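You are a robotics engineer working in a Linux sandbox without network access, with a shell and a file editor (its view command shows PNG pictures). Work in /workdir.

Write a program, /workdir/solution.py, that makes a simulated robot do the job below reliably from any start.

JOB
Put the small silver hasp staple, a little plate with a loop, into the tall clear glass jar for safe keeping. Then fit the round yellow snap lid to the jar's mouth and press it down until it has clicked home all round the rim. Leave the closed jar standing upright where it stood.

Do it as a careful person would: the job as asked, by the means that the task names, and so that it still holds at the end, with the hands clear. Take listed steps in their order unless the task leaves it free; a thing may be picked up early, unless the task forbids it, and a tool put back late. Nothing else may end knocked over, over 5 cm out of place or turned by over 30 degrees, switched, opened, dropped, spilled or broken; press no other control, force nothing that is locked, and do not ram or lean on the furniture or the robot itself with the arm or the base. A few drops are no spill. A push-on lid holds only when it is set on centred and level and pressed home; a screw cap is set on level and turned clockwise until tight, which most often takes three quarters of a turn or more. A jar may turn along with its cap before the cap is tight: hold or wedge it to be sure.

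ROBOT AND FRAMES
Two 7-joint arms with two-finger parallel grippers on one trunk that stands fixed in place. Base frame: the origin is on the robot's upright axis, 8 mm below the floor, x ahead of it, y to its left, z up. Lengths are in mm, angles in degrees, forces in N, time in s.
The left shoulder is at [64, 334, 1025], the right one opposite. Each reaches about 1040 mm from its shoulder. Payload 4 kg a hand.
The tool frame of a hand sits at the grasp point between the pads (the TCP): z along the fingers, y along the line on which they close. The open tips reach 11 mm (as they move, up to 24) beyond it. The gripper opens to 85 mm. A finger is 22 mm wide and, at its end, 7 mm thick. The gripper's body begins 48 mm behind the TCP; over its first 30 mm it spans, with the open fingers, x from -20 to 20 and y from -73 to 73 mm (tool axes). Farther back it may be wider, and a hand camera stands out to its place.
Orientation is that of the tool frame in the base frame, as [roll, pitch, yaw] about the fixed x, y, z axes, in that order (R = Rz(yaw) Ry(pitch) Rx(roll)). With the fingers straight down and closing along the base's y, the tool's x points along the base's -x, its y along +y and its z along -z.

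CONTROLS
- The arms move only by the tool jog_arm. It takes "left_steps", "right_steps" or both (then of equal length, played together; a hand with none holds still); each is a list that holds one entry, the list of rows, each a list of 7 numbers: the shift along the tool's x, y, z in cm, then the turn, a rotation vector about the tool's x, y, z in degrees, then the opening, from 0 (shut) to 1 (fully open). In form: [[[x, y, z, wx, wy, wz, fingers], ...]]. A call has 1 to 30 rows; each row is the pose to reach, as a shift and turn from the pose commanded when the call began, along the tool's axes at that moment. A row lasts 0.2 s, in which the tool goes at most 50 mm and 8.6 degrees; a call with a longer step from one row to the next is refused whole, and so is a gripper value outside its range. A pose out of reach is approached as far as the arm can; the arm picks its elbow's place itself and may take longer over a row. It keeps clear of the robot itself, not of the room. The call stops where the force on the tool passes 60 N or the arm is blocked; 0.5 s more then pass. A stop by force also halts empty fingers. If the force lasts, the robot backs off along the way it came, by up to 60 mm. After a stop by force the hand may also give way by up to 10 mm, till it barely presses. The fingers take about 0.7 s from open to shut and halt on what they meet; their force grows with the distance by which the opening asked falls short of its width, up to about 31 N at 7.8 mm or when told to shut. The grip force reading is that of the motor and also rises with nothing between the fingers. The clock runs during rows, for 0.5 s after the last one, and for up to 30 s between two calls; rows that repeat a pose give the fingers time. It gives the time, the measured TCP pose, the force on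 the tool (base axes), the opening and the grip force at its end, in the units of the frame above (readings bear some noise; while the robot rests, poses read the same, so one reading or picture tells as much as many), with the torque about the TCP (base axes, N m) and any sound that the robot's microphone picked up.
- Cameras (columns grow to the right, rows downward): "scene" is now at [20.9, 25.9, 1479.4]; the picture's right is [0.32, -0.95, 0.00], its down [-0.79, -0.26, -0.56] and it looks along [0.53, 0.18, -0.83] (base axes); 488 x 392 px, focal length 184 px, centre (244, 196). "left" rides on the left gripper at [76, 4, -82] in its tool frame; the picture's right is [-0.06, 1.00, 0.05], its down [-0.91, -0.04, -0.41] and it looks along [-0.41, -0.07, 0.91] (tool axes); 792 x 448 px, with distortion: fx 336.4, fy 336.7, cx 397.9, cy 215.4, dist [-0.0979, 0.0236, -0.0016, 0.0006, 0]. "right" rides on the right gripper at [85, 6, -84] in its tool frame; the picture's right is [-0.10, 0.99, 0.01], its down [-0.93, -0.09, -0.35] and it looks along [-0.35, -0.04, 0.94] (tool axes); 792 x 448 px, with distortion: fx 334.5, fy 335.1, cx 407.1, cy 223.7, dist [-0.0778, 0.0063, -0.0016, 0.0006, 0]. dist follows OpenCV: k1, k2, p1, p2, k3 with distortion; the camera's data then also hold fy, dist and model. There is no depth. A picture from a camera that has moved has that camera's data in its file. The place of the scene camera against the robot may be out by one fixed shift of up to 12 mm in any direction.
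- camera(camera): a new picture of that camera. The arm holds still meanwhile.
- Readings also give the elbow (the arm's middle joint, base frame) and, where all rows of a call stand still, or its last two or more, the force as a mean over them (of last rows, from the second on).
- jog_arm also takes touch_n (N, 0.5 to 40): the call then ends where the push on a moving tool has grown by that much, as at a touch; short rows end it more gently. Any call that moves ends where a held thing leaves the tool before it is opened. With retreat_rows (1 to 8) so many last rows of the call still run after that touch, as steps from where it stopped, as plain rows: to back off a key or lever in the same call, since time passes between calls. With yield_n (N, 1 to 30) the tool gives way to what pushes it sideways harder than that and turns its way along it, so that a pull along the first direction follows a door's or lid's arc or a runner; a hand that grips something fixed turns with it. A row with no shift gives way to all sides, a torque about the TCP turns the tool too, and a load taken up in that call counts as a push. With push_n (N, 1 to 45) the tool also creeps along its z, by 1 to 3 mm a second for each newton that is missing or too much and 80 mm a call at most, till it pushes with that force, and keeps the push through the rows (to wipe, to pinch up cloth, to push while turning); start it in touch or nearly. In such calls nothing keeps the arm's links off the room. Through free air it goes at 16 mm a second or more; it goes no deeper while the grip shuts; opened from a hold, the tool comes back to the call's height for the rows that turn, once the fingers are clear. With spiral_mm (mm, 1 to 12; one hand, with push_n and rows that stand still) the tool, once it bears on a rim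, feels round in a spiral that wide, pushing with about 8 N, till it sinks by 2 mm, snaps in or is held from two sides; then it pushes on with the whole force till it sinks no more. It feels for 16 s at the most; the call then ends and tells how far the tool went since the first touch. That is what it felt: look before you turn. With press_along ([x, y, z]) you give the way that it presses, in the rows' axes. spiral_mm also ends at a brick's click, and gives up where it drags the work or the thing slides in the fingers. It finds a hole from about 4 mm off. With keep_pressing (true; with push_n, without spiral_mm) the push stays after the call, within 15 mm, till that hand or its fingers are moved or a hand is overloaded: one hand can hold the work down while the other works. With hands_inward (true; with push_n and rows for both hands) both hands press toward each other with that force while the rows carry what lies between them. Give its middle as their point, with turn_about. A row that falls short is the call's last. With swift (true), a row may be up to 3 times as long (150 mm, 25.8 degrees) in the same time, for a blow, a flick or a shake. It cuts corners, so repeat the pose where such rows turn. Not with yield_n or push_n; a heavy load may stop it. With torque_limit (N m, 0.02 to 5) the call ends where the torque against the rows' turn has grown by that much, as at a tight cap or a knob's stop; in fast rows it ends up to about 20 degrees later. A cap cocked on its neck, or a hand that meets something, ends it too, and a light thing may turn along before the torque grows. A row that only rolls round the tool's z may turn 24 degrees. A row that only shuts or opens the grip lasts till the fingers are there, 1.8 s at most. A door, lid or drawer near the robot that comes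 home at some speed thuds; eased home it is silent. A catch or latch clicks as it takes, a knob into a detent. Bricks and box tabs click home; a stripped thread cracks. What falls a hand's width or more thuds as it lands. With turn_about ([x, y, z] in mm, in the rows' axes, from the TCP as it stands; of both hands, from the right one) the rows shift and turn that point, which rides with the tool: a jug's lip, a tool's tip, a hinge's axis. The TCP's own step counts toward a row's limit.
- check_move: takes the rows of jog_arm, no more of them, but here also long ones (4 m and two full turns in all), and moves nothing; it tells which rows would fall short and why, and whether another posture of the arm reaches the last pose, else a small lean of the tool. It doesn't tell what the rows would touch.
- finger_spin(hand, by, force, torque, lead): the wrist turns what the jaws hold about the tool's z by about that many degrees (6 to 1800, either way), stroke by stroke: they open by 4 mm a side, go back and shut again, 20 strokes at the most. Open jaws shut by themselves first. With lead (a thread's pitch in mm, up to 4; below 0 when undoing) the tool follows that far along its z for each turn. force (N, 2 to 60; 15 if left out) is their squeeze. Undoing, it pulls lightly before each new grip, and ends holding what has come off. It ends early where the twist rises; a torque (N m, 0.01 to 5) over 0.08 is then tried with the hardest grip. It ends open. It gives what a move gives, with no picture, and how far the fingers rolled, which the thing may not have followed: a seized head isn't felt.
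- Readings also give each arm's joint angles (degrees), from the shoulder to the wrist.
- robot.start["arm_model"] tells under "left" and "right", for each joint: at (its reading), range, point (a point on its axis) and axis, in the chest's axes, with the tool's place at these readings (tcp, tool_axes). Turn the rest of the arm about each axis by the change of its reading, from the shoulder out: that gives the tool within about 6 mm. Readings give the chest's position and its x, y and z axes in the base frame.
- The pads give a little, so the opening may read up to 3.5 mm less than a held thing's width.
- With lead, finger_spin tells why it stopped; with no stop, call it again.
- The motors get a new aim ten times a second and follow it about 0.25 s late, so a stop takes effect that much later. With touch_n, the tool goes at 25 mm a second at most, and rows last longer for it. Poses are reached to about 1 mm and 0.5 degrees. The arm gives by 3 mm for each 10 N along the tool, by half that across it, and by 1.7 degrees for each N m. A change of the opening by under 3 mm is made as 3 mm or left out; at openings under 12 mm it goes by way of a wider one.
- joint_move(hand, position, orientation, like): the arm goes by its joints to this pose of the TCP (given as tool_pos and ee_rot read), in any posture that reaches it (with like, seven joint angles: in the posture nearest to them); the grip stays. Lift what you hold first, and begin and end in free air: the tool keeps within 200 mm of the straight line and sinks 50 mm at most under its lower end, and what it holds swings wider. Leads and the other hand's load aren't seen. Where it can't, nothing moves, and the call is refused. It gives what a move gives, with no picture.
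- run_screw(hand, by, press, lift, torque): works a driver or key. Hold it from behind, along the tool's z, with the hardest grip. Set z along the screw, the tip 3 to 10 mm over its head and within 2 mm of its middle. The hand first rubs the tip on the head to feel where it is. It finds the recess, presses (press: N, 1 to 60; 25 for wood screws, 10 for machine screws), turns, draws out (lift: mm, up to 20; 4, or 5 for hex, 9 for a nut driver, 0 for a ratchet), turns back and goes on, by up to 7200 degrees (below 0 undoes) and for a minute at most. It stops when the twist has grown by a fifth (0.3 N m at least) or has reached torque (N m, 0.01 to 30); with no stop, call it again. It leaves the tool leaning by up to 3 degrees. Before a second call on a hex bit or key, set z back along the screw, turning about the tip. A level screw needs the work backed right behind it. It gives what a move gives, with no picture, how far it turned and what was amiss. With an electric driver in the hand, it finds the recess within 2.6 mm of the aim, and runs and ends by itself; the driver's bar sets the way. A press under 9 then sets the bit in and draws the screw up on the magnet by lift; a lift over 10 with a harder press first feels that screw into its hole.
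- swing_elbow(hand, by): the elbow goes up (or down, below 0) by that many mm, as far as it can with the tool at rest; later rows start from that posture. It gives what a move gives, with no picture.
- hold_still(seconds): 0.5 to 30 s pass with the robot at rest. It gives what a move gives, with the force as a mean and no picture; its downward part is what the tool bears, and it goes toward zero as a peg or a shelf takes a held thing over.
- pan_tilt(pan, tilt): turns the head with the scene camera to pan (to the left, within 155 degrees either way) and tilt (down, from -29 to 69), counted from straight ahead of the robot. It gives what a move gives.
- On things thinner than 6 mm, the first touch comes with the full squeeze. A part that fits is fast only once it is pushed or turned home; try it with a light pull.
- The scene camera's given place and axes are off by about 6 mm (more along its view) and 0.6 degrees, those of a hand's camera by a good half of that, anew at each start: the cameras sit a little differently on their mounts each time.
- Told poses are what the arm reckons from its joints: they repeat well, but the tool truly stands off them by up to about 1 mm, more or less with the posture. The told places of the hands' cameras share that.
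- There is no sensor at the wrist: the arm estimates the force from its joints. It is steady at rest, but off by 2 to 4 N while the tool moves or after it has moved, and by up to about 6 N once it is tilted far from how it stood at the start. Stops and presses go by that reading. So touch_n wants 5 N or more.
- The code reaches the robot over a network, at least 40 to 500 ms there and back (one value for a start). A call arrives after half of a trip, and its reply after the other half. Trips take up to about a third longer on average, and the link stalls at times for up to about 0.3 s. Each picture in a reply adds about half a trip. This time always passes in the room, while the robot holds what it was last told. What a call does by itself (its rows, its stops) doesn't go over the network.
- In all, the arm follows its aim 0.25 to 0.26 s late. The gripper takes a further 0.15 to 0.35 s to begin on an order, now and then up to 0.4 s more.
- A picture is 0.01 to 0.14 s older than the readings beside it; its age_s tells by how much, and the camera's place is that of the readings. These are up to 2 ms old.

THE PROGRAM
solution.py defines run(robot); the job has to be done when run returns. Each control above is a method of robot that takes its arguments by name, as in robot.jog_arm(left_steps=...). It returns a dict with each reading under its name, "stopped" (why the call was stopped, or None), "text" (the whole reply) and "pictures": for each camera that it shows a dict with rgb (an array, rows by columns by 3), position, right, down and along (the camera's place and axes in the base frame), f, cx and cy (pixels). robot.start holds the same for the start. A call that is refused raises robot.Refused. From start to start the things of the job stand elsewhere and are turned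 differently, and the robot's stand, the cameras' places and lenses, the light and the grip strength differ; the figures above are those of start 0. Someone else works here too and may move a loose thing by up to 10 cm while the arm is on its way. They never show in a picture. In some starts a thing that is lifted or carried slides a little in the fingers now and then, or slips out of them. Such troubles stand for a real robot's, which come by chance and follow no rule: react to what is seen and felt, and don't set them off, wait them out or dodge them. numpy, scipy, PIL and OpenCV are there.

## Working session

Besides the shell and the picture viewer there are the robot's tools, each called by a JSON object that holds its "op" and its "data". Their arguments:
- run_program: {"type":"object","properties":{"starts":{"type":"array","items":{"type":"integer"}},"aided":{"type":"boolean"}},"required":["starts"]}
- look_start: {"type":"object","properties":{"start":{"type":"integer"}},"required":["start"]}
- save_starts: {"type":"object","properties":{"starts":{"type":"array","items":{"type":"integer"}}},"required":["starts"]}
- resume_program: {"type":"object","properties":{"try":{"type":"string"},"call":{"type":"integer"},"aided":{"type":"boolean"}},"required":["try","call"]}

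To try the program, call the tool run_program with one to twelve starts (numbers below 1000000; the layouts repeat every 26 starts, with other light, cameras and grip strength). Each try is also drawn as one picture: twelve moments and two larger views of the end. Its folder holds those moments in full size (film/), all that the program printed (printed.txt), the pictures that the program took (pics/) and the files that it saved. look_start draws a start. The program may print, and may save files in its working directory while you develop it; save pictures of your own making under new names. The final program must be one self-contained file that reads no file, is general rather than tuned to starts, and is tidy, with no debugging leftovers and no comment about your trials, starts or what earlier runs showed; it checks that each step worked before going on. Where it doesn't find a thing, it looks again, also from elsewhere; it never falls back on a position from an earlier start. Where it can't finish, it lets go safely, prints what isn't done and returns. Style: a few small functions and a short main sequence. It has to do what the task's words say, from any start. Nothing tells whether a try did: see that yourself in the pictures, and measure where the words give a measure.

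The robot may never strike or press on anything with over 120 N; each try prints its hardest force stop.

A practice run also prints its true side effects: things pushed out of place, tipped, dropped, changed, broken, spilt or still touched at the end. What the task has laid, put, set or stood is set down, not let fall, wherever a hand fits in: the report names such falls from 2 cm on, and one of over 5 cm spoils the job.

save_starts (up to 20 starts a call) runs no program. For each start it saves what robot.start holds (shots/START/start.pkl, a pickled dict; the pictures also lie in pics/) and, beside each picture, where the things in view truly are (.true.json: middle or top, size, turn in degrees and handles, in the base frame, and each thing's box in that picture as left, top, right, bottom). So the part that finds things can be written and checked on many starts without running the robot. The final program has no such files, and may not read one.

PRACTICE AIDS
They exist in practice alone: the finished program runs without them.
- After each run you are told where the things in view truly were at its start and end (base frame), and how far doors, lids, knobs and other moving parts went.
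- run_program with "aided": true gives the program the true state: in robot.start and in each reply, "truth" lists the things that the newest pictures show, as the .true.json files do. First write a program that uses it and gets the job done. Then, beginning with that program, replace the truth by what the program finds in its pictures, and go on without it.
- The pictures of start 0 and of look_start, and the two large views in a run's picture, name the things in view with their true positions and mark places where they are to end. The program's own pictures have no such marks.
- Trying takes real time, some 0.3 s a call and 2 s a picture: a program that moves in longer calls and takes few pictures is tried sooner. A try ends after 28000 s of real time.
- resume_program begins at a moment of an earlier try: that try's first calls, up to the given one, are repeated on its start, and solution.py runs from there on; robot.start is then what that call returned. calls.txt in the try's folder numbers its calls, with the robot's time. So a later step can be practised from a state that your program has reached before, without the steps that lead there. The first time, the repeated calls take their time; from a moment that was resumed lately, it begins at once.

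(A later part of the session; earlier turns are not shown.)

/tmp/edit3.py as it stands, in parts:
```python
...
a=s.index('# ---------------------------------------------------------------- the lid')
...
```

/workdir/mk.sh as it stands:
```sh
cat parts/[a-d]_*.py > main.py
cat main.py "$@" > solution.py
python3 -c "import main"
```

View /workdir/tmp/a.png

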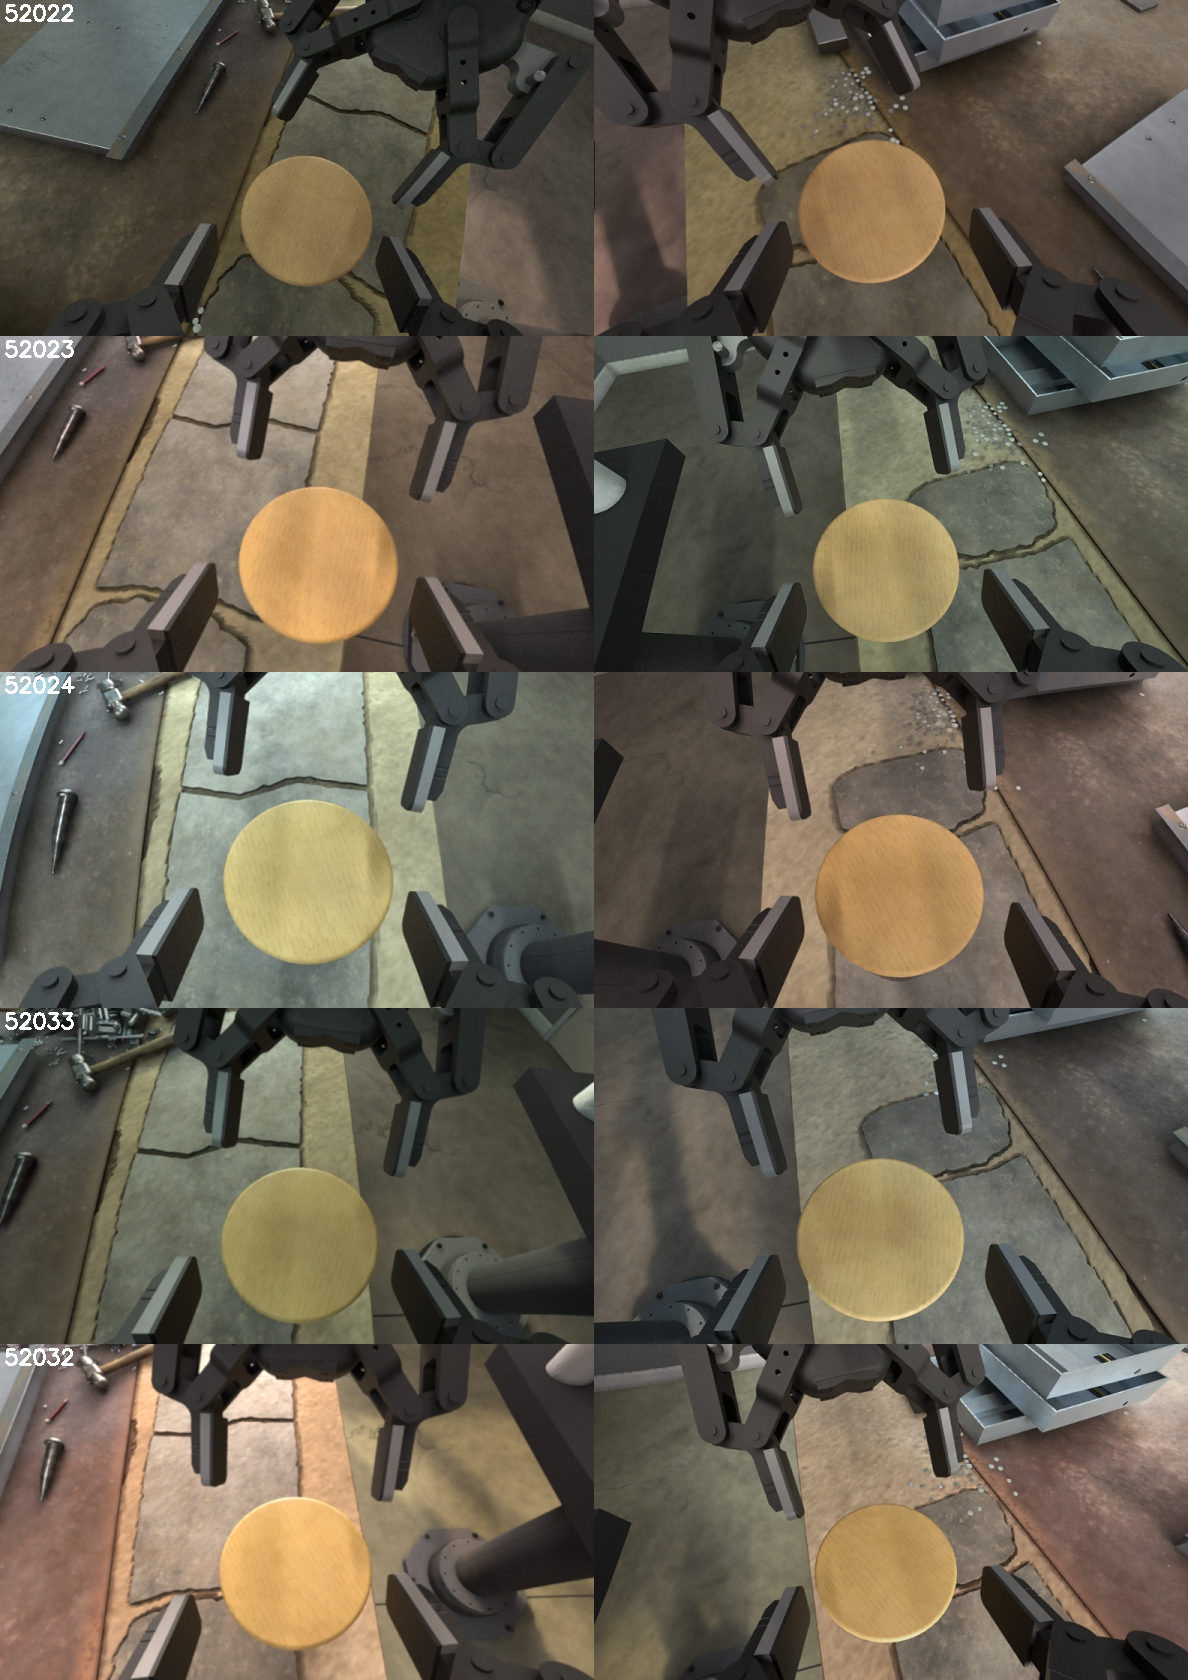

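{"op": "run_program", "data": {"starts": [52034,52035,52036,52037,52038,52039,52040,52041,52042,52043,52044,52045]}}

```text
start 52034: the program ran to its end; ended at 208 s after 88 calls; force stops 0; side effects: none; picture: runs/073_start52034/film.png
truly, at the start (base frame, mm): hasp staple middle [661.0, 178.0, 790.0], turned 2.0 degrees; glass storage jar middle [699.0, 2.0, 862.0], turned -57.0 degrees; lid middle [617.0, -139.0, 792.0], turned -67.0 degrees
truly, at the end (base frame, mm): hasp staple middle [705.0, -1.0, 795.0], turned 63.0 degrees; glass storage jar middle [699.0, 2.0, 862.0], turned -57.0 degrees; steel backing bar middle [806.0, 579.0, 793.0], turned -87.0 degrees; hinge leaf middle [823.0, -596.0, 787.0], turned to 0.0 degrees (shut 0.0, open -180.0); black hinge middle [825.0, -596.0, 785.0], turned -109.0 degrees; black hinge middle [839.0, -581.0, 783.0], turned -144.0 degrees; sheet offcut middle [868.0, -566.0, 785.0], turned -95.0 degrees; hinge leaf middle [851.0, -596.0, 786.0], turned to -18.4 degrees (shut 0.0, open -180.0); black hinge middle [852.0, -597.0, 781.0], turned -146.0 degrees; hinge leaf middle [858.0, -621.0, 787.0], turned to 0.0 degrees (shut 0.0, open -180.0); rivet snap middle [965.0, -541.0, 794.0], turned 151.0 degrees; small tin middle [594.0, 785.0, 810.0], turned -87.0 degrees; front bolt guide middle [1022.0, -468.0, 828.0], slid to 41.4 (shut 29.0, open 85.0); spare bolt guide middle [994.0, -438.0, 785.0], turned 168.0 degrees; spare bolt guide middle [1024.0, -529.0, 841.0], turned -67.0 degrees; front bolt guide middle [1026.0, -549.0, 835.0], slid to 46.4 (shut 29.0, open 85.0)
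truly, parts that move: hinge leaf turns from 0 (shut) to -180 (open) degrees: 0 at the start, 0 to 0 on the way, 0 at the end; hinge leaf turns from 0 (shut) to -180 (open) degrees: -86.8 at the start, -86.8 to -86.8 on the way, -86.8 at the end; hinge leaf turns from 0 (shut) to -180 (open) degrees: -13.9 at the start, -13.9 to -13.9 on the way, -13.9 at the end; hinge leaf turns from 0 (shut) to -180 (open) degrees: 0 at the start, 0 to 0 on the way, 0 at the end; hinge leaf turns from 0 (shut) to -180 (open) degrees: 0 at the start, 0 to 0 on the way, 0 at the end; left drawer slides from 0 (shut) to 330 (open) mm: 0 at the start, 0 to 0 on the way, 0 at the end; front bolt guide slides from 29 (shut) to 85 (open) mm: 41.4 at the start, 29 to 46.4 on the way, 46.4 at the end; hinge leaf turns from 0 (shut) to -180 (open) degrees: -18.4 at the start, -18.4 to -18.4 on the way, -18.4 at the end
Done: the staple is in the jar and the lid has snapped home.

start 52035: the program ran to its end; ended at 223 s after 89 calls; force stops 0; side effects: none; picture: runs/073_start52035/film.png
truly, at the start (base frame, mm): hasp staple middle [747.0, 303.0, 795.0], turned 11.0 degrees; glass storage jar middle [777.0, 157.0, 866.0], turned -143.0 degrees
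truly, at the end (base frame, mm): hasp staple middle [776.0, 158.0, 800.0], turned 78.0 degrees; glass storage jar middle [777.0, 157.0, 866.0], turned -143.0 degrees; steel backing bar middle [866.0, 575.0, 797.0], turned -86.0 degrees; lid middle [777.0, 157.0, 951.0], turned -90.0 degrees; punched disc middle [845.0, 267.0, 784.0], turned -49.0 degrees; old punched disc middle [861.0, 278.0, 784.0], turned -90.0 degrees; punched disc middle [883.0, 283.0, 784.0], turned -9.0 degrees; small tin middle [648.0, 774.0, 814.0], turned -86.0 degrees; old punched disc middle [861.0, 254.0, 784.0], turned -24.0 degrees; black hinge middle [935.0, -583.0, 787.0], turned -142.0 degrees; hinge leaf middle [936.0, -585.0, 785.0], turned to 0.0 degrees (shut 0.0, open -180.0); hinge leaf middle [946.0, -598.0, 790.0], turned to -18.6 degrees (shut 0.0, open -180.0); sheet offcut middle [963.0, -568.0, 789.0], turned -94.0 degrees; black hinge middle [947.0, -599.0, 785.0], turned -144.0 degrees; hinge leaf middle [928.0, -667.0, 805.0], turned to 0.0 degrees (shut 0.0, open -180.0); black hinge middle [952.0, -622.0, 793.0], turned -111.0 degrees
truly, parts that move: hinge leaf turns from 0 (shut) to -180 (open) degrees: 0 at the start, 0 to 0 on the way, 0 at the end; hinge leaf turns from 0 (shut) to -180 (open) degrees: 0 at the start, 0 to 0 on the way, 0 at the end; hinge leaf turns from 0 (shut) to -180 (open) degrees: -14.5 at the start, -14.5 to -14.5 on the way, -14.5 at the end; hinge leaf turns from 0 (shut) to -180 (open) degrees: -86.8 at the start, -86.8 to -86.8 on the way, -86.8 at the end; hinge leaf turns from 0 (shut) to -180 (open) degrees: 0 at the start, 0 to 0 on the way, 0 at the end; hinge leaf turns from 0 (shut) to -180 (open) degrees: 0 at the start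, 0 to 0 on the way, 0 at the end; hinge leaf turns from 0 (shut) to -180 (open) degrees: -18.6 at the start, -18.6 to -18.6 on the way, -18.6 at the end; hinge leaf turns from 0 (shut) to -180 (open) degrees: 0 at the start, 0 to 0 on the way, 0 at the end
Done: the staple is in the jar and the lid has snapped home.

start 52036: the program ran to its end; ended at 432 s after 147 calls; force stops 0; side effects: none; picture: runs/073_start52036/film.png
truly, at the start (base frame, mm): hasp staple middle [720.0, 273.0, 789.0], turned 49.0 degrees; glass storage jar middle [725.0, 112.0, 860.0], turned -136.0 degrees
truly, at the end (base frame, mm): hasp staple middle [714.0, 117.0, 794.0], turned 71.0 degrees; glass storage jar middle [725.0, 112.0, 860.0], turned -136.0 degrees; steel backing bar middle [808.0, 590.0, 792.0], turned -88.0 degrees; sheet offcut middle [857.0, -556.0, 783.0], turned -96.0 degrees; lid middle [725.0, 112.0, 945.0], turned -88.0 degrees; punched disc middle [812.0, 237.0, 779.0], turned -25.0 degrees; rivet snap middle [954.0, -531.0, 793.0], turned 150.0 degrees; spare bolt guide middle [1013.0, -520.0, 839.0], turned -68.0 degrees; front bolt guide middle [1012.0, -459.0, 826.0], slid to 41.4 (shut 29.0, open 85.0); spare bolt guide middle [984.0, -429.0, 783.0], turned -13.0 degrees; front bolt guide middle [1015.0, -540.0, 833.0], slid to 46.4 (shut 29.0, open 85.0); spare bolt guide middle [959.0, -589.0, 783.0], turned -58.0 degrees; small tin middle [599.0, 799.0, 808.0], turned -88.0 degrees; front bolt guide middle [1016.0, -469.0, 811.0], slid to 29.0 (shut 29.0, open 85.0); spare bolt guide middle [1035.0, -446.0, 815.0], turned -10.0 degrees; spare bolt guide middle [1007.0, -383.0, 783.0], turned 7.0 degrees
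truly, parts that move: hinge leaf turns from 0 (shut) to -180 (open) degrees: -86.8 at the start, -86.8 to -86.8 on the way, -86.8 at the end; hinge leaf turns from 0 (shut) to -180 (open) degrees: 0 at the start, 0 to 0 on the way, 0 at the end; hinge leaf turns from 0 (shut) to -180 (open) degrees: -14.2 at the start, -14.2 to -14.2 on the way, -14.2 at the end; hinge leaf turns from 0 (shut) to -180 (open) degrees: 0 at the start, 0 to 0 on the way, 0 at the end; hinge leaf turns from 0 (shut) to -180 (open) degrees: 0 at the start, 0 to 0 on the way, 0 at the end; hinge leaf turns from 0 (shut) to -180 (open) degrees: 0 at the start, 0 to 0 on the way, 0 at the end; hinge leaf turns from 0 (shut) to -180 (open) degrees: 0 at the start, 0 to 0 on the way, 0 at the end; front bolt guide slides from 29 (shut) to 85 (open) mm: 41.4 at the start, 29 to 46.4 on the way, 29 at the end
stow_staple: the staple has slipped from the fingers
stow_staple: the staple has slipped from the fingers
Done: the staple is in the jar and the lid has snapped home.

start 52037: the program ran to its end; ended at 309 s after 121 calls; force stops 0; side effects: none; picture: runs/073_start52037/film.png
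truly, at the start (base frame, mm): hasp staple middle [712.0, 135.0, 786.0], turned -56.0 degrees; glass storage jar middle [591.0, -30.0, 857.0], turned -179.0 degrees
truly, at the end (base frame, mm): hasp staple middle [589.0, -19.0, 791.0], turned -126.0 degrees; glass storage jar middle [594.0, -27.0, 857.0], turned -178.0 degrees; steel backing bar middle [829.0, 557.0, 788.0], turned -90.0 degrees; small tin middle [624.0, 770.0, 805.0], turned -90.0 degrees; rivet snap middle [948.0, -568.0, 790.0], turned 149.0 degrees; front bolt guide middle [1007.0, -497.0, 823.0], slid to 41.4 (shut 29.0, open 85.0); spare bolt guide middle [1007.0, -557.0, 836.0], turned -69.0 degrees; spare bolt guide middle [981.0, -466.0, 780.0], turned -15.0 degrees; front bolt guide middle [1011.0, -507.0, 808.0], slid to 29.0 (shut 29.0, open 85.0); front bolt guide middle [1009.0, -578.0, 830.0], slid to 46.4 (shut 29.0, open 85.0); spare bolt guide middle [1005.0, -421.0, 780.0], turned 6.0 degrees; spare bolt guide middle [1031.0, -484.0, 812.0], turned -11.0 degrees; sliding bolt middle [1041.0, -540.0, 829.0], turned 169.0 degrees; lid middle [594.0, -27.0, 942.0], turned -32.0 degrees
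truly, parts that move: hinge leaf turns from 0 (shut) to -180 (open) degrees: -86.7 at the start, -86.7 to -86.7 on the way, -86.7 at the end; hinge leaf turns from 0 (shut) to -180 (open) degrees: 0 at the start, 0 to 0 on the way, 0 at the end; hinge leaf turns from 0 (shut) to -180 (open) degrees: 0 at the start, 0 to 0 on the way, 0 at the end; hinge leaf turns from 0 (shut) to -180 (open) degrees: -13.9 at the start, -13.9 to -13.9 on the way, -13.9 at the end; front bolt guide slides from 29 (shut) to 85 (open) mm: 41.4 at the start, 29 to 46.4 on the way, 46.4 at the end; hinge leaf turns from 0 (shut) to -180 (open) degrees: 0 at the start, 0 to 0 on the way, 0 at the end
Done: the staple is in the jar and the lid has snapped home.

start 52038: the program ran to its end; ended at 835 s after 278 calls; force stops 0; side effects: none; picture: runs/073_start52038/film.png
truly, at the start (base frame, mm): hasp staple middle [696.0, 297.0, 798.0], turned 58.0 degrees; glass storage jar middle [759.0, 12.0, 869.0], turned -14.0 degrees
truly, at the end (base frame, mm): glass storage jar middle [759.0, 12.0, 869.0], turned -14.0 degrees; old punched disc middle [808.0, 473.0, 788.0], turned -45.0 degrees; punched disc middle [817.0, 467.0, 788.0], turned 5.0 degrees; old punched disc middle [804.0, 407.0, 788.0], turned -100.0 degrees; old punched disc middle [822.0, 480.0, 788.0], turned -78.0 degrees; old punched disc middle [809.0, 399.0, 788.0], turned -46.0 degrees; punched disc middle [819.0, 404.0, 788.0], turned -67.0 degrees; punched disc middle [832.0, 484.0, 788.0], turned -54.0 degrees; punched disc middle [835.0, 468.0, 788.0], turned -72.0 degrees; punched disc middle [843.0, 478.0, 788.0], turned -52.0 degrees; punched disc middle [845.0, 454.0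, 788.0], turned -52.0 degrees; old punched disc middle [850.0, 488.0, 788.0], turned -66.0 degrees; old punched disc middle [850.0, 444.0, 788.0], turned 1.0 degrees; punched disc middle [854.0, 473.0, 788.0], turned -9.0 degrees; punched disc middle [856.0, 459.0, 788.0], turned -21.0 degrees; steel backing bar middle [817.0, 614.0, 801.0], turned -83.0 degrees
truly, parts that move: hinge leaf turns from 0 (shut) to -180 (open) degrees: 0 at the start, 0 to 0 on the way, 0 at the end; hinge leaf turns from 0 (shut) to -180 (open) degrees: 0 at the start, 0 to 0 on the way, 0 at the end; hinge leaf turns from 0 (shut) to -180 (open) degrees: -14.5 at the start, -14.5 to -14.5 on the way, -14.5 at the end; hinge leaf turns from 0 (shut) to -180 (open) degrees: -58.9 at the start, -58.9 to -58.9 on the way, -58.9 at the end; hinge leaf turns from 0 (shut) to -180 (open) degrees: -86.8 at the start, -86.8 to -86.8 on the way, -86.8 at the end; hinge leaf turns from 0 (shut) to -180 (open) degrees: 0 at the start, 0 to 0 on the way, 0 at the end; hinge leaf turns from 0 (shut) to -180 (open) degrees: 0 at the start, 0 to 0 on the way, 0 at the end; hinge leaf turns from 0 (shut) to -180 (open) degrees: 0 at the start, 0 to 0 on the way, 0 at the end
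stow_staple: the staple has slipped from the fingers
stow_staple: stopped in row 10 (left hand): the held thing left the tool; the commanded pose is now the measured one
stow_staple: the staple is not seen where it was sought
stow_staple: the staple is not seen where it was sought
stow_staple: the staple is not seen where it was sought
stow_staple: the staple is not seen where it was sought
stow_staple: the staple is not seen where it was sought
stow_staple: the staple is not seen where it was sought
stow_staple: the staple is not seen where it was sought
stow_staple: the staple is not seen where it was sought
stow_staple: the staple is not seen where it was sought
stow_staple: the staple is not seen where it was sought
Not done: the staple is not in the jar, and the lid is not on.

start 52039: the program ran to its end; ended at 468 s after 163 calls; force stops 0; side effects: none; picture: runs/073_start52039/film.png
truly, at the start (base frame, mm): hasp staple middle [872.0, 35.0, 791.0], turned -174.0 degrees; glass storage jar middle [763.0, -179.0, 862.0], turned -79.0 degrees
truly, at the end (base frame, mm): hasp staple middle [777.0, -191.0, 796.0], turned -127.0 degrees; glass storage jar middle [763.0, -179.0, 862.0], turned -79.0 degrees; lid middle [763.0, -179.0, 947.0], turned -68.0 degrees; small tin middle [780.0, 631.0, 810.0], turned -96.0 degrees; steel backing bar middle [960.0, 397.0, 794.0], turned -96.0 degrees
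truly, parts that move: kitchen scale tare button slides from 0 (shut) to 2 (open) mm: -0 at the start, -0 to -0 on the way, -0 at the end; hinge leaf turns from 0 (shut) to -180 (open) degrees: 0 at the start, 0 to 0 on the way, 0 at the end; hinge leaf turns from 0 (shut) to -180 (open) degrees: -87.9 at the start, -87.9 to -87.9 on the way, -87.9 at the end; left drawer slides from 0 (shut) to 330 (open) mm: 0 at the start, 0 to 0 on the way, 0 at the end; hinge leaf turns from 0 (shut) to -180 (open) degrees: 0 at the start, 0 to 0 on the way, 0 at the end; hinge leaf turns from 0 (shut) to -180 (open) degrees: 0 at the start, 0 to 0 on the way, 0 at the end; hinge leaf turns from 0 (shut) to -180 (open) degrees: 0 at the start, 0 to 0 on the way, 0 at the end; hinge leaf turns from 0 (shut) to -180 (open) degrees: 0 at the start, 0 to 0 on the way, 0 at the end
stow_staple: the fingers did not meet the bench at the expected height
stow_staple: the staple has slipped from the fingers
Done: the staple is in the jar and the lid has snapped home.

start 52040: the program ran to its end; ended at 234 s after 88 calls; force stops 0; side effects: none; picture: runs/073_start52040/film.png
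truly, at the start (base frame, mm): hasp staple middle [746.0, 101.0, 794.0], turned 71.0 degrees; glass storage jar middle [748.0, -51.0, 865.0], turned -40.0 degrees
truly, at the end (base frame, mm): hasp staple middle [767.0, -61.0, 799.0], turned 61.0 degrees; glass storage jar middle [748.0, -51.0, 865.0], turned -40.0 degrees; steel backing bar middle [877.0, 486.0, 797.0], turned -94.0 degrees; small tin middle [689.0, 714.0, 813.0], turned -94.0 degrees; sheet offcut middle [812.0, -660.0, 788.0], turned -102.0 degrees; spare bolt guide middle [950.0, -546.0, 788.0], turned 161.0 degrees; front bolt guide middle [975.0, -579.0, 831.0], slid to 41.4 (shut 29.0, open 85.0); rivet snap middle [910.0, -645.0, 798.0], turned 145.0 degrees; spare bolt guide middle [978.0, -503.0, 788.0], turned 1.0 degrees; spare bolt guide middle [969.0, -639.0, 845.0], turned -73.0 degrees; front bolt guide middle [977.0, -589.0, 816.0], slid to 29.0 (shut 29.0, open 85.0); lid middle [748.0, -51.0, 950.0], turned -86.0 degrees; spare bolt guide middle [999.0, -568.0, 820.0], turned -16.0 degrees; sliding bolt middle [1005.0, -624.0, 837.0], turned 165.0 degrees; ball-pein hammer middle [938.0, -479.0, 796.0], turned 35.0 degrees; sliding bolt middle [1015.0, -615.0, 815.0], turned 94.0 degrees
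truly, parts that move: hinge leaf turns from 0 (shut) to -180 (open) degrees: 0 at the start, 0 to 0 on the way, 0 at the end; hinge leaf turns from 0 (shut) to -180 (open) degrees: 0 at the start, 0 to 0 on the way, 0 at the end; hinge leaf turns from 0 (shut) to -180 (open) degrees: -87.4 at the start, -87.4 to -87.4 on the way, -87.4 at the end; front bolt guide slides from 29 (shut) to 85 (open) mm: 41.4 at the start, 29 to 41.4 on the way, 29 at the end; hinge leaf turns from 0 (shut) to -180 (open) degrees: 0 at the start, 0 to 0 on the way, 0 at the end; hinge leaf turns from 0 (shut) to -180 (open) degrees: 0 at the start, 0 to 0 on the way, 0 at the end; hinge leaf turns from 0 (shut) to -180 (open) degrees: 0 at the start, 0 to 0 on the way, 0 at the end; hinge leaf turns from 0 (shut) to -180 (open) degrees: 0 at the start, 0 to 0 on the way, 0 at the end
Done: the staple is in the jar and the lid has snapped home.

start 52041: the program ran to its end; ended at 213 s after 90 calls; force stops 0; side effects: none; picture: runs/073_start52041/film.png
truly, at the start (base frame, mm): hasp staple middle [834.0, 14.0, 795.0], turned 70.0 degrees; glass storage jar middle [775.0, 97.0, 866.0], turned 85.0 degrees
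truly, at the end (base frame, mm): hasp staple middle [791.0, 107.0, 800.0], turned 46.0 degrees; glass storage jar middle [774.0, 98.0, 866.0], turned 85.0 degrees; small tin middle [781.0, 670.0, 814.0], turned -97.0 degrees; steel backing bar middle [956.0, 432.0, 798.0], turned -97.0 degrees; lid middle [774.0, 98.0, 951.0], turned -97.0 degrees; old punched disc middle [847.0, 207.0, 785.0], turned -65.0 degrees; punched disc middle [839.0, 189.0, 785.0], turned 31.0 degrees; old punched disc middle [870.0, 210.0, 785.0], turned -28.0 degrees; rivet middle [1003.0, -488.0, 786.0], turned -90.0 degrees; punched disc middle [945.0, 271.0, 785.0], turned -66.0 degrees; spare bolt guide middle [976.0, -602.0, 789.0], turned -22.0 degrees; front bolt guide middle [999.0, -636.0, 832.0], slid to 41.4 (shut 29.0, open 85.0); punched disc middle [957.0, 272.0, 785.0], turned -34.0 degrees; old punched disc middle [948.0, 259.0, 785.0], turned -13.0 degrees; spare bolt guide middle [1006.0, -560.0, 789.0], turned -2.0 degrees; rivet snap middle [931.0, -698.0, 799.0], turned 142.0 degrees
truly, parts that move: hinge leaf turns from 0 (shut) to -180 (open) degrees: 0 at the start, 0 to 0 on the way, 0 at the end; hinge leaf turns from 0 (shut) to -180 (open) degrees: 0 at the start, 0 to 0 on the way, 0 at the end; hinge leaf turns from 0 (shut) to -180 (open) degrees: -14.5 at the start, -14.5 to -14.5 on the way, -14.5 at the end; hinge leaf turns from 0 (shut) to -180 (open) degrees: -86.8 at the start, -86.8 to -86.8 on the way, -86.8 at the end; left drawer slides from 0 (shut) to 330 (open) mm: 0 at the start, 0 to 0 on the way, 0 at the end; front bolt guide slides from 29 (shut) to 85 (open) mm: 41.4 at the start, 41.4 to 41.4 on the way, 41.4 at the end
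Done: the staple is in the jar and the lid has snapped home.

start 52042: the program ran to its end; ended at 329 s after 109 calls; force stops 0; side effects: none; picture: runs/073_start52042/film.png
truly, at the start (base frame, mm): hasp staple middle [744.0, 329.0, 791.0], turned -129.0 degrees; glass storage jar middle [778.0, 100.0, 863.0], turned -119.0 degrees
truly, at the end (base frame, mm): hasp staple middle [791.0, 96.0, 796.0], turned -109.0 degrees; glass storage jar middle [778.0, 100.0, 863.0], turned -119.0 degrees; steel backing bar middle [814.0, 591.0, 794.0], turned -84.0 degrees; black hinge middle [910.0, -565.0, 784.0], turned -141.0 degrees; hinge leaf middle [923.0, -580.0, 787.0], turned to -17.6 degrees (shut 0.0, open -180.0); sheet offcut middle [940.0, -550.0, 786.0], turned -92.0 degrees; lid middle [778.0, 100.0, 948.0], turned -97.0 degrees; hinge leaf middle [954.0, -562.0, 784.0], turned to 0.0 degrees (shut 0.0, open -180.0); hinge leaf middle [957.0, -582.0, 793.0], turned to 0.0 degrees (shut 0.0, open -180.0); small tin middle [591.0, 785.0, 811.0], turned -84.0 degrees; black hinge middle [956.0, -563.0, 782.0], turned -124.0 degrees; black hinge middle [959.0, -584.0, 791.0], turned -136.0 degrees; hinge leaf middle [975.0, -595.0, 790.0], turned to -41.3 degrees (shut 0.0, open -180.0); black hinge middle [975.0, -595.0, 782.0], turned -150.0 degrees; black hinge middle [979.0, -627.0, 786.0], turned -114.0 degrees
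truly, parts that move: hinge leaf turns from 0 (shut) to -180 (open) degrees: 0 at the start, 0 to 0 on the way, 0 at the end; hinge leaf turns from 0 (shut) to -180 (open) degrees: 0 at the start, 0 to 0 on the way, 0 at the end; hinge leaf turns from 0 (shut) to -180 (open) degrees: 0 at the start, 0 to 0 on the way, 0 at the end; hinge leaf turns from 0 (shut) to -180 (open) degrees: -86.9 at the start, -86.9 to -86.9 on the way, -86.9 at the end; hinge leaf turns from 0 (shut) to -180 (open) degrees: -58.3 at the start, -58.3 to -58.3 on the way, -58.3 at the end; hinge leaf turns from 0 (shut) to -180 (open) degrees: 0 at the start, 0 to 0 on the way, 0 at the end; hinge leaf turns from 0 (shut) to -180 (open) degrees: -17.6 at the start, -17.6 to -17.6 on the way, -17.6 at the end; left drawer slides from 0 (shut) to 330 (open) mm: 0 at the start, 0 to 0 on the way, 0 at the end
stow_staple: the staple is not seen where it was sought
Done: the staple is in the jar and the lid has snapped home.

start 52043: the program ran to its end; ended at 352 s after 115 calls; force stops 0; side effects: none; picture: runs/073_start52043/film.png
truly, at the start (base frame, mm): hasp staple middle [825.0, 279.0, 782.0], turned -18.0 degrees; glass storage jar middle [697.0, 202.0, 853.0], turned 17.0 degrees
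truly, at the end (base frame, mm): hasp staple middle [683.0, 205.0, 787.0], turned -103.0 degrees; glass storage jar middle [698.0, 202.0, 853.0], turned 16.0 degrees; lid middle [698.0, 202.0, 938.0], turned -93.0 degrees; punched disc middle [838.0, 346.0, 772.0], turned -65.0 degrees; old punched disc middle [838.0, 326.0, 771.0], turned -102.0 degrees; small tin middle [734.0, 731.0, 801.0], turned -92.0 degrees; steel backing bar middle [929.0, 508.0, 784.0], turned -92.0 degrees; old punched disc middle [923.0, 277.0, 771.0], turned -91.0 degrees; old punched disc middle [920.0, 267.0, 772.0], turned -76.0 degrees; punched disc middle [949.0, 305.0, 771.0], turned -52.0 degrees; old punched disc middle [934.0, 282.0, 771.0], turned -59.0 degrees; old punched disc middle [919.0, 259.0, 771.0], turned -55.0 degrees; punched disc middle [947.0, 294.0, 771.0], turned -63.0 degrees; punched disc middle [934.0, 271.0, 772.0], turned -16.0 degrees; punched disc middle [921.0, 252.0, 771.0], turned -54.0 degrees; punched disc middle [946.0, 281.0, 771.0], turned -23.0 degrees
truly, parts that move: hinge leaf turns from 0 (shut) to -180 (open) degrees: 0 at the start, 0 to 0 on the way, 0 at the end; hinge leaf turns from 0 (shut) to -180 (open) degrees: -86.4 at the start, -86.4 to -86.4 on the way, -86.4 at the end; hinge leaf turns from 0 (shut) to -180 (open) degrees: 0 at the start, 0 to 0 on the way, 0 at the end; hinge leaf turns from 0 (shut) to -180 (open) degrees: 0 at the start, 0 to 0 on the way, 0 at the end; hinge leaf turns from 0 (shut) to -180 (open) degrees: 0 at the start, 0 to 0 on the way, 0 at the end; hinge leaf turns from 0 (shut) to -180 (open) degrees: 0 at the start, 0 to 0 on the way, 0 at the end; hinge leaf turns from 0 (shut) to -180 (open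) degrees: 0 at the start, 0 to 0 on the way, 0 at the end; left drawer slides from 0 (shut) to 330 (open) mm: 0 at the start, 0 to 0 on the way, 0 at the end
stow_staple: the staple has slipped from the fingers
Done: the staple is in the jar and the lid has snapped home.

start 52044: the program ran to its end; ended at 312 s after 108 calls; force stops 0; side effects: none; picture: runs/073_start52044/film.png
truly, at the start (base frame, mm): hasp staple middle [751.0, 5.0, 796.0], turned -73.0 degrees; glass storage jar middle [752.0, -78.0, 868.0], turned -136.0 degrees
truly, at the end (base frame, mm): hasp staple middle [766.0, -85.0, 801.0], turned -17.0 degrees; glass storage jar middle [752.0, -76.0, 868.0], turned -136.0 degrees; small tin middle [711.0, 706.0, 816.0], turned -93.0 degrees; steel backing bar middle [901.0, 479.0, 800.0], turned -93.0 degrees; sheet offcut middle [845.0, -667.0, 791.0], turned -101.0 degrees; lid middle [752.0, -76.0, 953.0], turned -54.0 degrees; spare bolt guide middle [982.0, -552.0, 790.0], turned -18.0 degrees; rivet snap middle [943.0, -651.0, 800.0], turned 145.0 degrees; front bolt guide middle [1007.0, -585.0, 834.0], slid to 41.4 (shut 29.0, open 85.0); spare bolt guide middle [1010.0, -509.0, 791.0], turned 2.0 degrees; spare bolt guide middle [1002.0, -645.0, 847.0], turned -73.0 degrees; front bolt guide middle [1010.0, -594.0, 819.0], slid to 29.0 (shut 29.0, open 85.0)
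truly, parts that move: front bolt guide slides from 29 (shut) to 85 (open) mm: 41.4 at the start, 29 to 41.4 on the way, 29 at the end; left drawer slides from 0 (shut) to 330 (open) mm: 0 at the start, 0 to 0 on the way, 0 at the end; hinge leaf turns from 0 (shut) to -180 (open) degrees: 0 at the start, 0 to 0 on the way, 0 at the end; hinge leaf turns from 0 (shut) to -180 (open) degrees: 0 at the start, 0 to 0 on the way, 0 at the end; hinge leaf turns from 0 (shut) to -180 (open) degrees: 0 at the start, 0 to 0 on the way, 0 at the end; hinge leaf turns from 0 (shut) to -180 (open) degrees: -86.7 at the start, -86.7 to -86.7 on the way, -86.7 at the end; hinge leaf turns from 0 (shut) to -180 (open) degrees: 0 at the start, 0 to 0 on the way, 0 at the end
stow_staple: the staple is not seen where it was sought
Done: the staple is in the jar and the lid has snapped home.

start 52045: the program ran to its end; ended at 340 s after 119 calls; force stops 0; side effects: none; picture: runs/073_start52045/film.png
truly, at the start (base frame, mm): hasp staple middle [601.0, 294.0, 798.0], turned 124.0 degrees; glass storage jar middle [798.0, 238.0, 869.0], turned -177.0 degrees
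truly, at the end (base frame, mm): hasp staple middle [801.0, 236.0, 803.0], turned 81.0 degrees; glass storage jar middle [798.0, 238.0, 869.0], turned -177.0 degrees; lid middle [798.0, 238.0, 954.0], turned -87.0 degrees; old punched disc middle [769.0, 343.0, 788.0], turned -17.0 degrees; punched disc middle [761.0, 337.0, 788.0], turned 37.0 degrees; steel backing bar middle [818.0, 598.0, 800.0], turned -87.0 degrees; punched disc middle [826.0, 379.0, 788.0], turned -16.0 degrees; old punched disc middle [820.0, 367.0, 788.0], turned -23.0 degrees; old punched disc middle [831.0, 368.0, 788.0], turned -87.0 degrees; old punched disc middle [829.0, 357.0, 788.0], turned -71.0 degrees; old punched disc middle [820.0, 345.0, 788.0], turned -86.0 degrees; old punched disc middle [842.0, 373.0, 788.0], turned -54.0 degrees; old punched disc middle [802.0, 322.0, 788.0], turned -22.0 degrees; punched disc middle [853.0, 386.0, 788.0], turned 122.0 degrees; punched disc middle [842.0, 362.0, 788.0], turned -11.0 degrees; punched disc middle [853.0, 373.0, 788.0], turned -18.0 degrees
truly, parts that move: hinge leaf turns from 0 (shut) to -180 (open) degrees: 0 at the start, 0 to 0 on the way, 0 at the end; hinge leaf turns from 0 (shut) to -180 (open) degrees: -87.1 at the start, -87.1 to -87.1 on the way, -87.1 at the end; hinge leaf turns from 0 (shut) to -180 (open) degrees: 0 at the start, 0 to 0 on the way, 0 at the end; hinge leaf turns from 0 (shut) to -180 (open) degrees: 0 at the start, 0 to 0 on the way, 0 at the end; hinge leaf turns from 0 (shut) to -180 (open) degrees: 0 at the start, 0 to 0 on the way, 0 at the end; hinge leaf turns from 0 (shut) to -180 (open) degrees: 0 at the start, 0 to 0 on the way, 0 at the end; hinge leaf turns from 0 (shut) to -180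 (open) degrees: 0 at the start, 0 to 0 on the way, 0 at the end; front bolt guide slides from 29 (shut) to 85 (open) mm: 41.4 at the start, 29 to 41.4 on the way, 29 at the end
stow_staple: stopped in row 4 (left hand): the held thing left the tool; the commanded pose is now the measured one
Done: the staple is in the jar and the lid has snapped home.
```

View /workdir/runs/073_start52038/film.png

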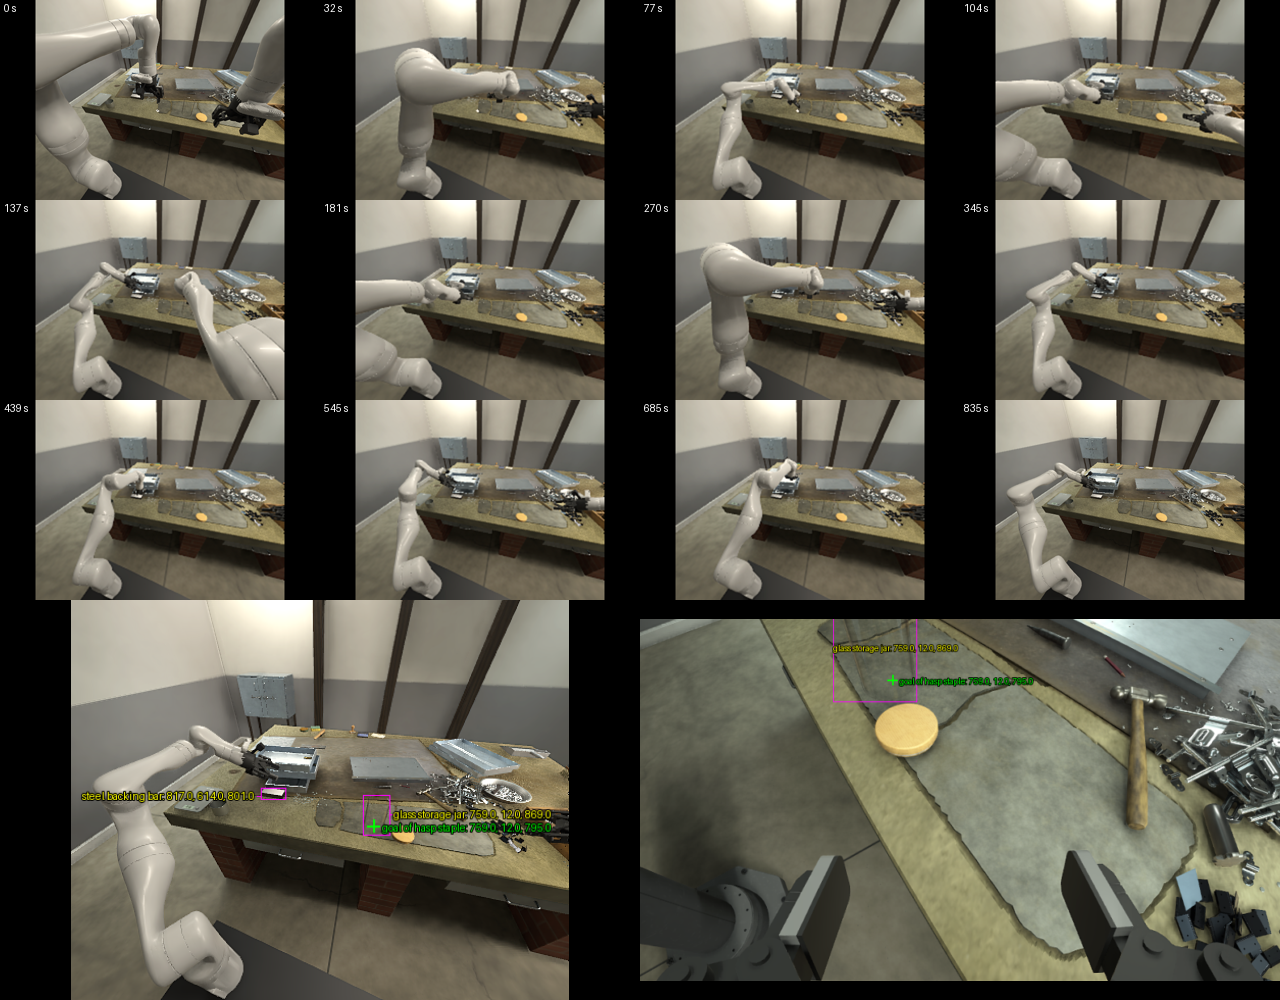

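```bash
cd /workdir && cp -r parts parts_bak11 && cp solution.py solution_073.py && sed -n 1,110p runs/073_start52038/calls.txt | cut -c1-120 | awk '{printf "%s | ", $0} NR%4==0 {print ""}'; ls runs/073_start52038/pics | grep png | tr '\n' ' ' | cut -c1-2500
```

```text
1 6.2 s joint_move | 2 16.4 s joint_move | 3 17.1 s jog_arm | 4 17.2 s camera | 
5 17.3 s camera | 6 24.4 s joint_move | 7 32.0 s joint_move | 8 32.7 s jog_arm | 
9 32.8 s camera | 10 32.9 s camera | 11 41.6 s joint_move | 12 50.0 s joint_move | 
13 50.7 s jog_arm | 14 50.8 s camera | 15 50.9 s camera | 16 69.5 s jog_arm | 
17 69.6 s camera | 18 69.7 s camera | 19 76.9 s jog_arm | 20 77.0 s camera | 
21 78.8 s jog_arm | 22 82.2 s jog_arm | 23 82.9 s jog_arm | 24 84.9 s jog_arm | 
25 86.6 s jog_arm | 26 88.2 s jog_arm | 27 89.8 s jog_arm | 28 90.5 s jog_arm | 
29 96.8 s joint_move | 30 104.0 s joint_move | 31 104.7 s jog_arm | 32 104.8 s camera | 
33 104.9 s camera | 34 112.0 s joint_move | 35 119.6 s joint_move | 36 120.4 s jog_arm | 
37 120.5 s camera | 38 120.5 s camera | 39 128.3 s joint_move | 40 136.6 s joint_move | 
41 137.3 s jog_arm | 42 137.4 s camera | 43 137.5 s camera | 44 149.2 s jog_arm | 
45 149.2 s camera | 46 149.3 s camera | 47 156.6 s jog_arm | 48 156.6 s camera | 
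49 158.4 s jog_arm | 50 161.9 s jog_arm | 51 162.7 s jog_arm | 52 164.4 s jog_arm | 
53 167.9 s jog_arm | 54 169.3 s jog_arm | 55 171.9 s jog_arm | 56 172.7 s jog_arm | 
57 174.4 s jog_arm | 58 180.9 s joint_move | 59 188.1 s joint_move | 60 188.8 s jog_arm | 
61 188.9 s camera | 62 189.0 s camera | 63 196.1 s joint_move | 64 203.7 s joint_move | 
65 204.4 s jog_arm | 66 204.5 s camera | 67 204.6 s camera | 68 213.3 s joint_move | 
69 222.6 s joint_move | 70 223.3 s jog_arm | 71 223.4 s camera | 72 223.5 s camera | 
73 232.1 s jog_arm | 74 232.1 s camera | 75 232.2 s camera | 76 239.5 s jog_arm | 
77 239.5 s camera | 78 241.9 s jog_arm | 79 243.3 s jog_arm | 80 249.1 s joint_move | 
81 253.5 s joint_move | 82 254.2 s jog_arm | 83 254.3 s camera | 84 254.4 s camera | 
85 261.3 s joint_move | 86 270.2 s joint_move | 87 270.9 s jog_arm | 88 271.0 s camera | 
89 271.1 s camera | 90 279.7 s joint_move | 91 288.6 s joint_move | 92 289.3 s jog_arm | 
93 289.4 s camera | 94 289.5 s camera | 95 301.3 s jog_arm | 96 301.4 s camera | 
97 301.5 s camera | 98 308.6 s jog_arm | 99 308.7 s camera | 100 311.9 s jog_arm | 
101 313.2 s jog_arm | 102 318.6 s joint_move | 103 324.0 s joint_move | 104 324.9 s jog_arm | 
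105 324.9 s camera | 106 325.1 s camera | 107 331.1 s joint_move | 108 336.3 s joint_move | 
109 337.1 s jog_arm | 110 337.1 s camera | 000_left.png 000_right.png 000_scene.png 006_left.png 007_right.png 013_left.png 014_right.png 020_left.png 021_right.png 024_left.png 025_right.png 028_left.png 044_left.png 045_right.png 051_left.png 052_right.png 058_left.png 059_right.png 062_left.png 063_right.png 065_left.png 081_left.png 082_right.png 087_left.png 088_right.png 093_left.png 094_right.png 097_left.png 098_right.png 100_right.png 107_left.png 108_right.png 113_left.png 114_right.png 119_left.png 120_right.png 122_left.png 123_right.png 126_left.png 132_left.png 134_right.png 138_left.png 139_right.png 144_left.png 145_right.png 148_left.png 149_right.png 151_left.png 158_left.png 159_right.png 163_left.png 164_right.png 169_left.png 170_right.png 172_left.png 173_right.png 176_left.png 182_left.png 183_right.png 188_left.png 189_right.png 194_left.png 195_right.png 197_left.png 198_right.png 200_right.png 207_left.png 208_right.png 212_left.png 213_right.png 218_left.png 219_right.png 221_left.png 222_right.png 224_right.png 231_left.png 232_right.png 236_left.png 237_right.png 242_left.png 243_right.png 245_left.png 246_right.png 248_right.png 255_left.png 256_right.png 260_left.png 261_right.png 265_left.png 266_right.png 269_left.png 270_right.png 272_left.png 278_left.png 279_right.png 284_left.png 285_right.png 289_left.png 290_right.png 292_left.png 293_right.png 295_right.png 302_left.png 303_right.png 307_left.png 308_right.png 312_left.png 313_right.png 316_left.png 317_right.png 319_left.png 
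```

```bash
cd /workdir && python3 - <<'E'
import cv2,numpy as np
d='runs/073_start52038/pics/'
n=['081_left','082_right','087_left','088_right','093_left','094_right']
ims=[cv2.imread(d+x+'.png') for x in n]
cv2.imwrite('tmp/a.png',np.vstack([np.hstack(ims[i:i+2]) for i in (0,2,4)]))
E
```

```text
(no output)
```

View /workdir/tmp/a.png

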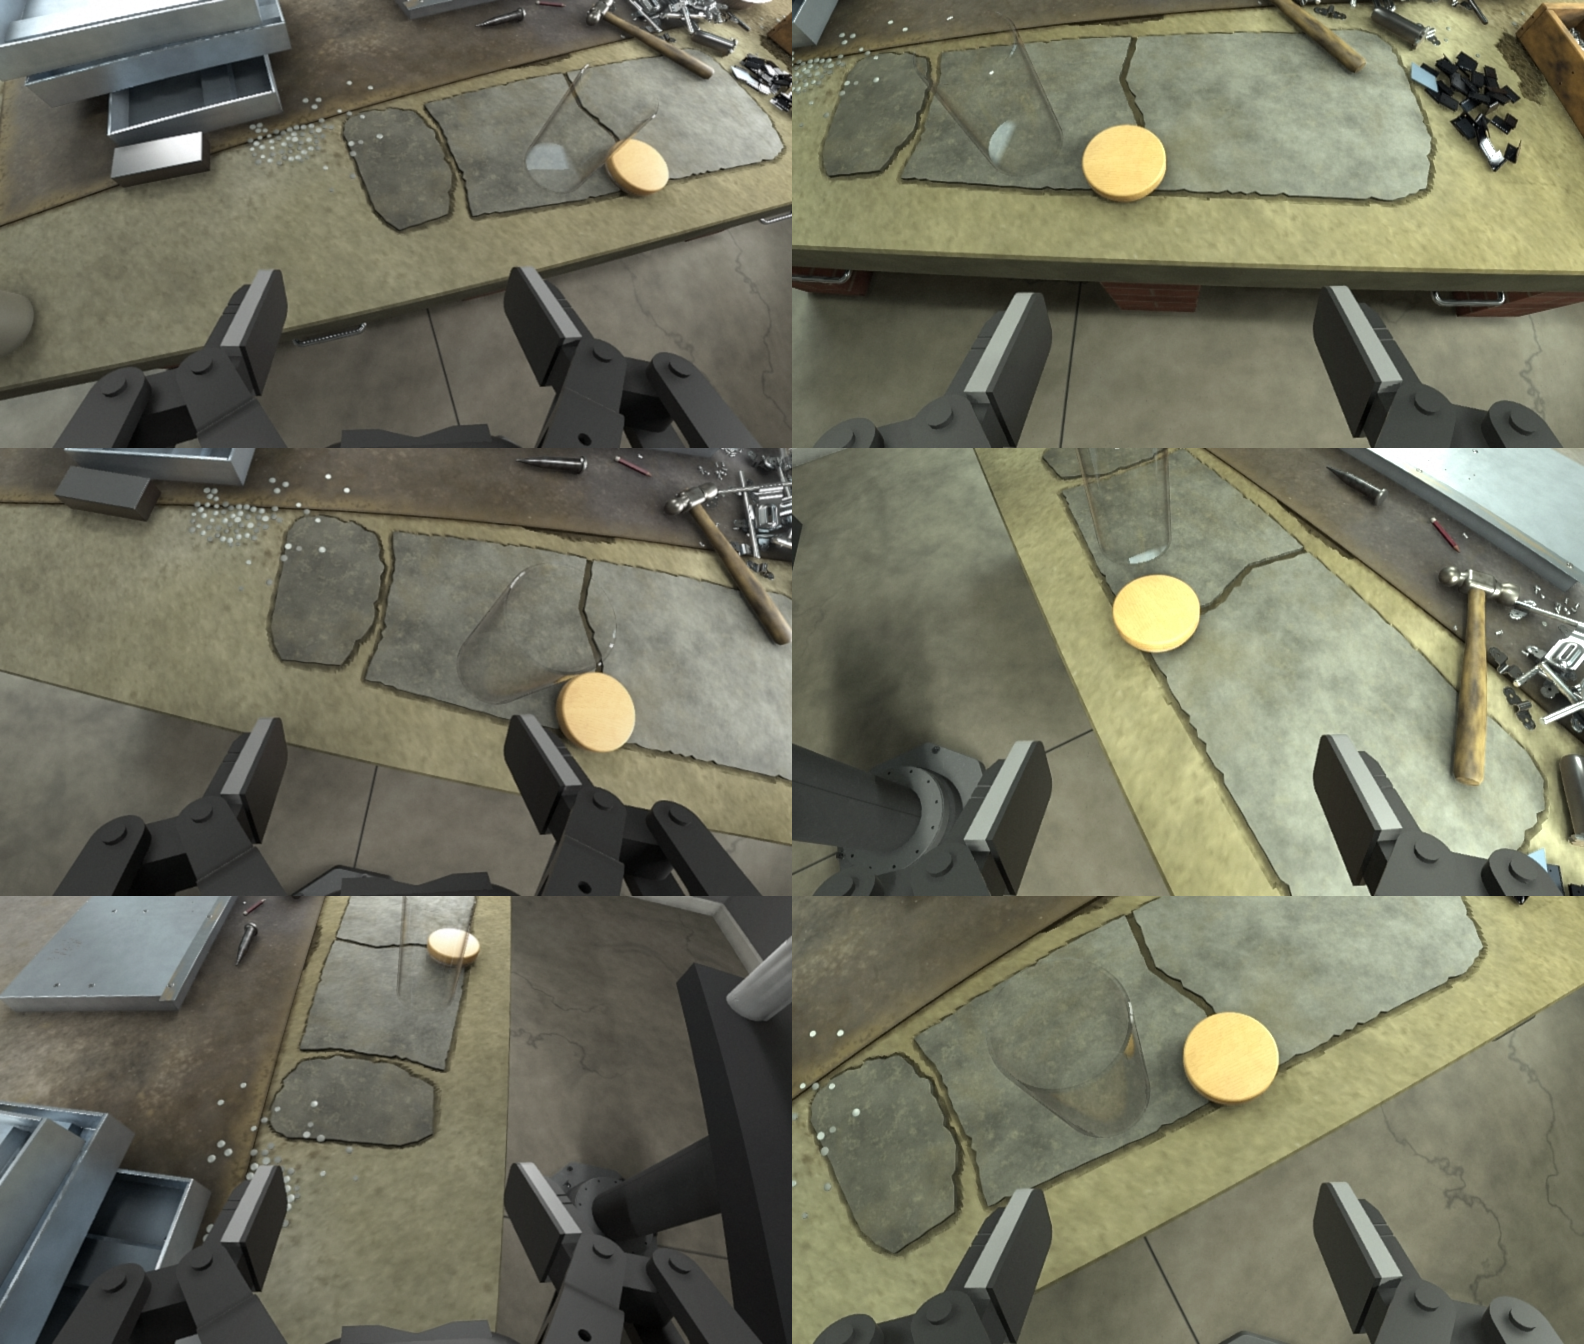

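```bash
cd /workdir && cat > e90.py <<'E'


def run(robot):
    def say(tag, r):
        t = r.get("truth")
        s = str(t)
        print(tag, [x for x in (t if isinstance(t, list) else [y for v in t.values() for y in v]) if "hasp staple" in str(x)] if t else None)
    print({k: robot.start[k] for k in ("left_tool_pos", "left_ee_rot", "left_opening")}, robot.start["text"][:600])
    for pan, tilt in ((20, 60), (60, 60), (-30, 60), (110, 60)):
        robot.pan_tilt(pan=pan, tilt=tilt)
        say((pan, tilt), robot.camera(camera="scene"))
    say("left", robot.camera(camera="left"))
    say("right", robot.camera(camera="right"))
E
sh mk.sh e90.py
```

```text
(no output)
```

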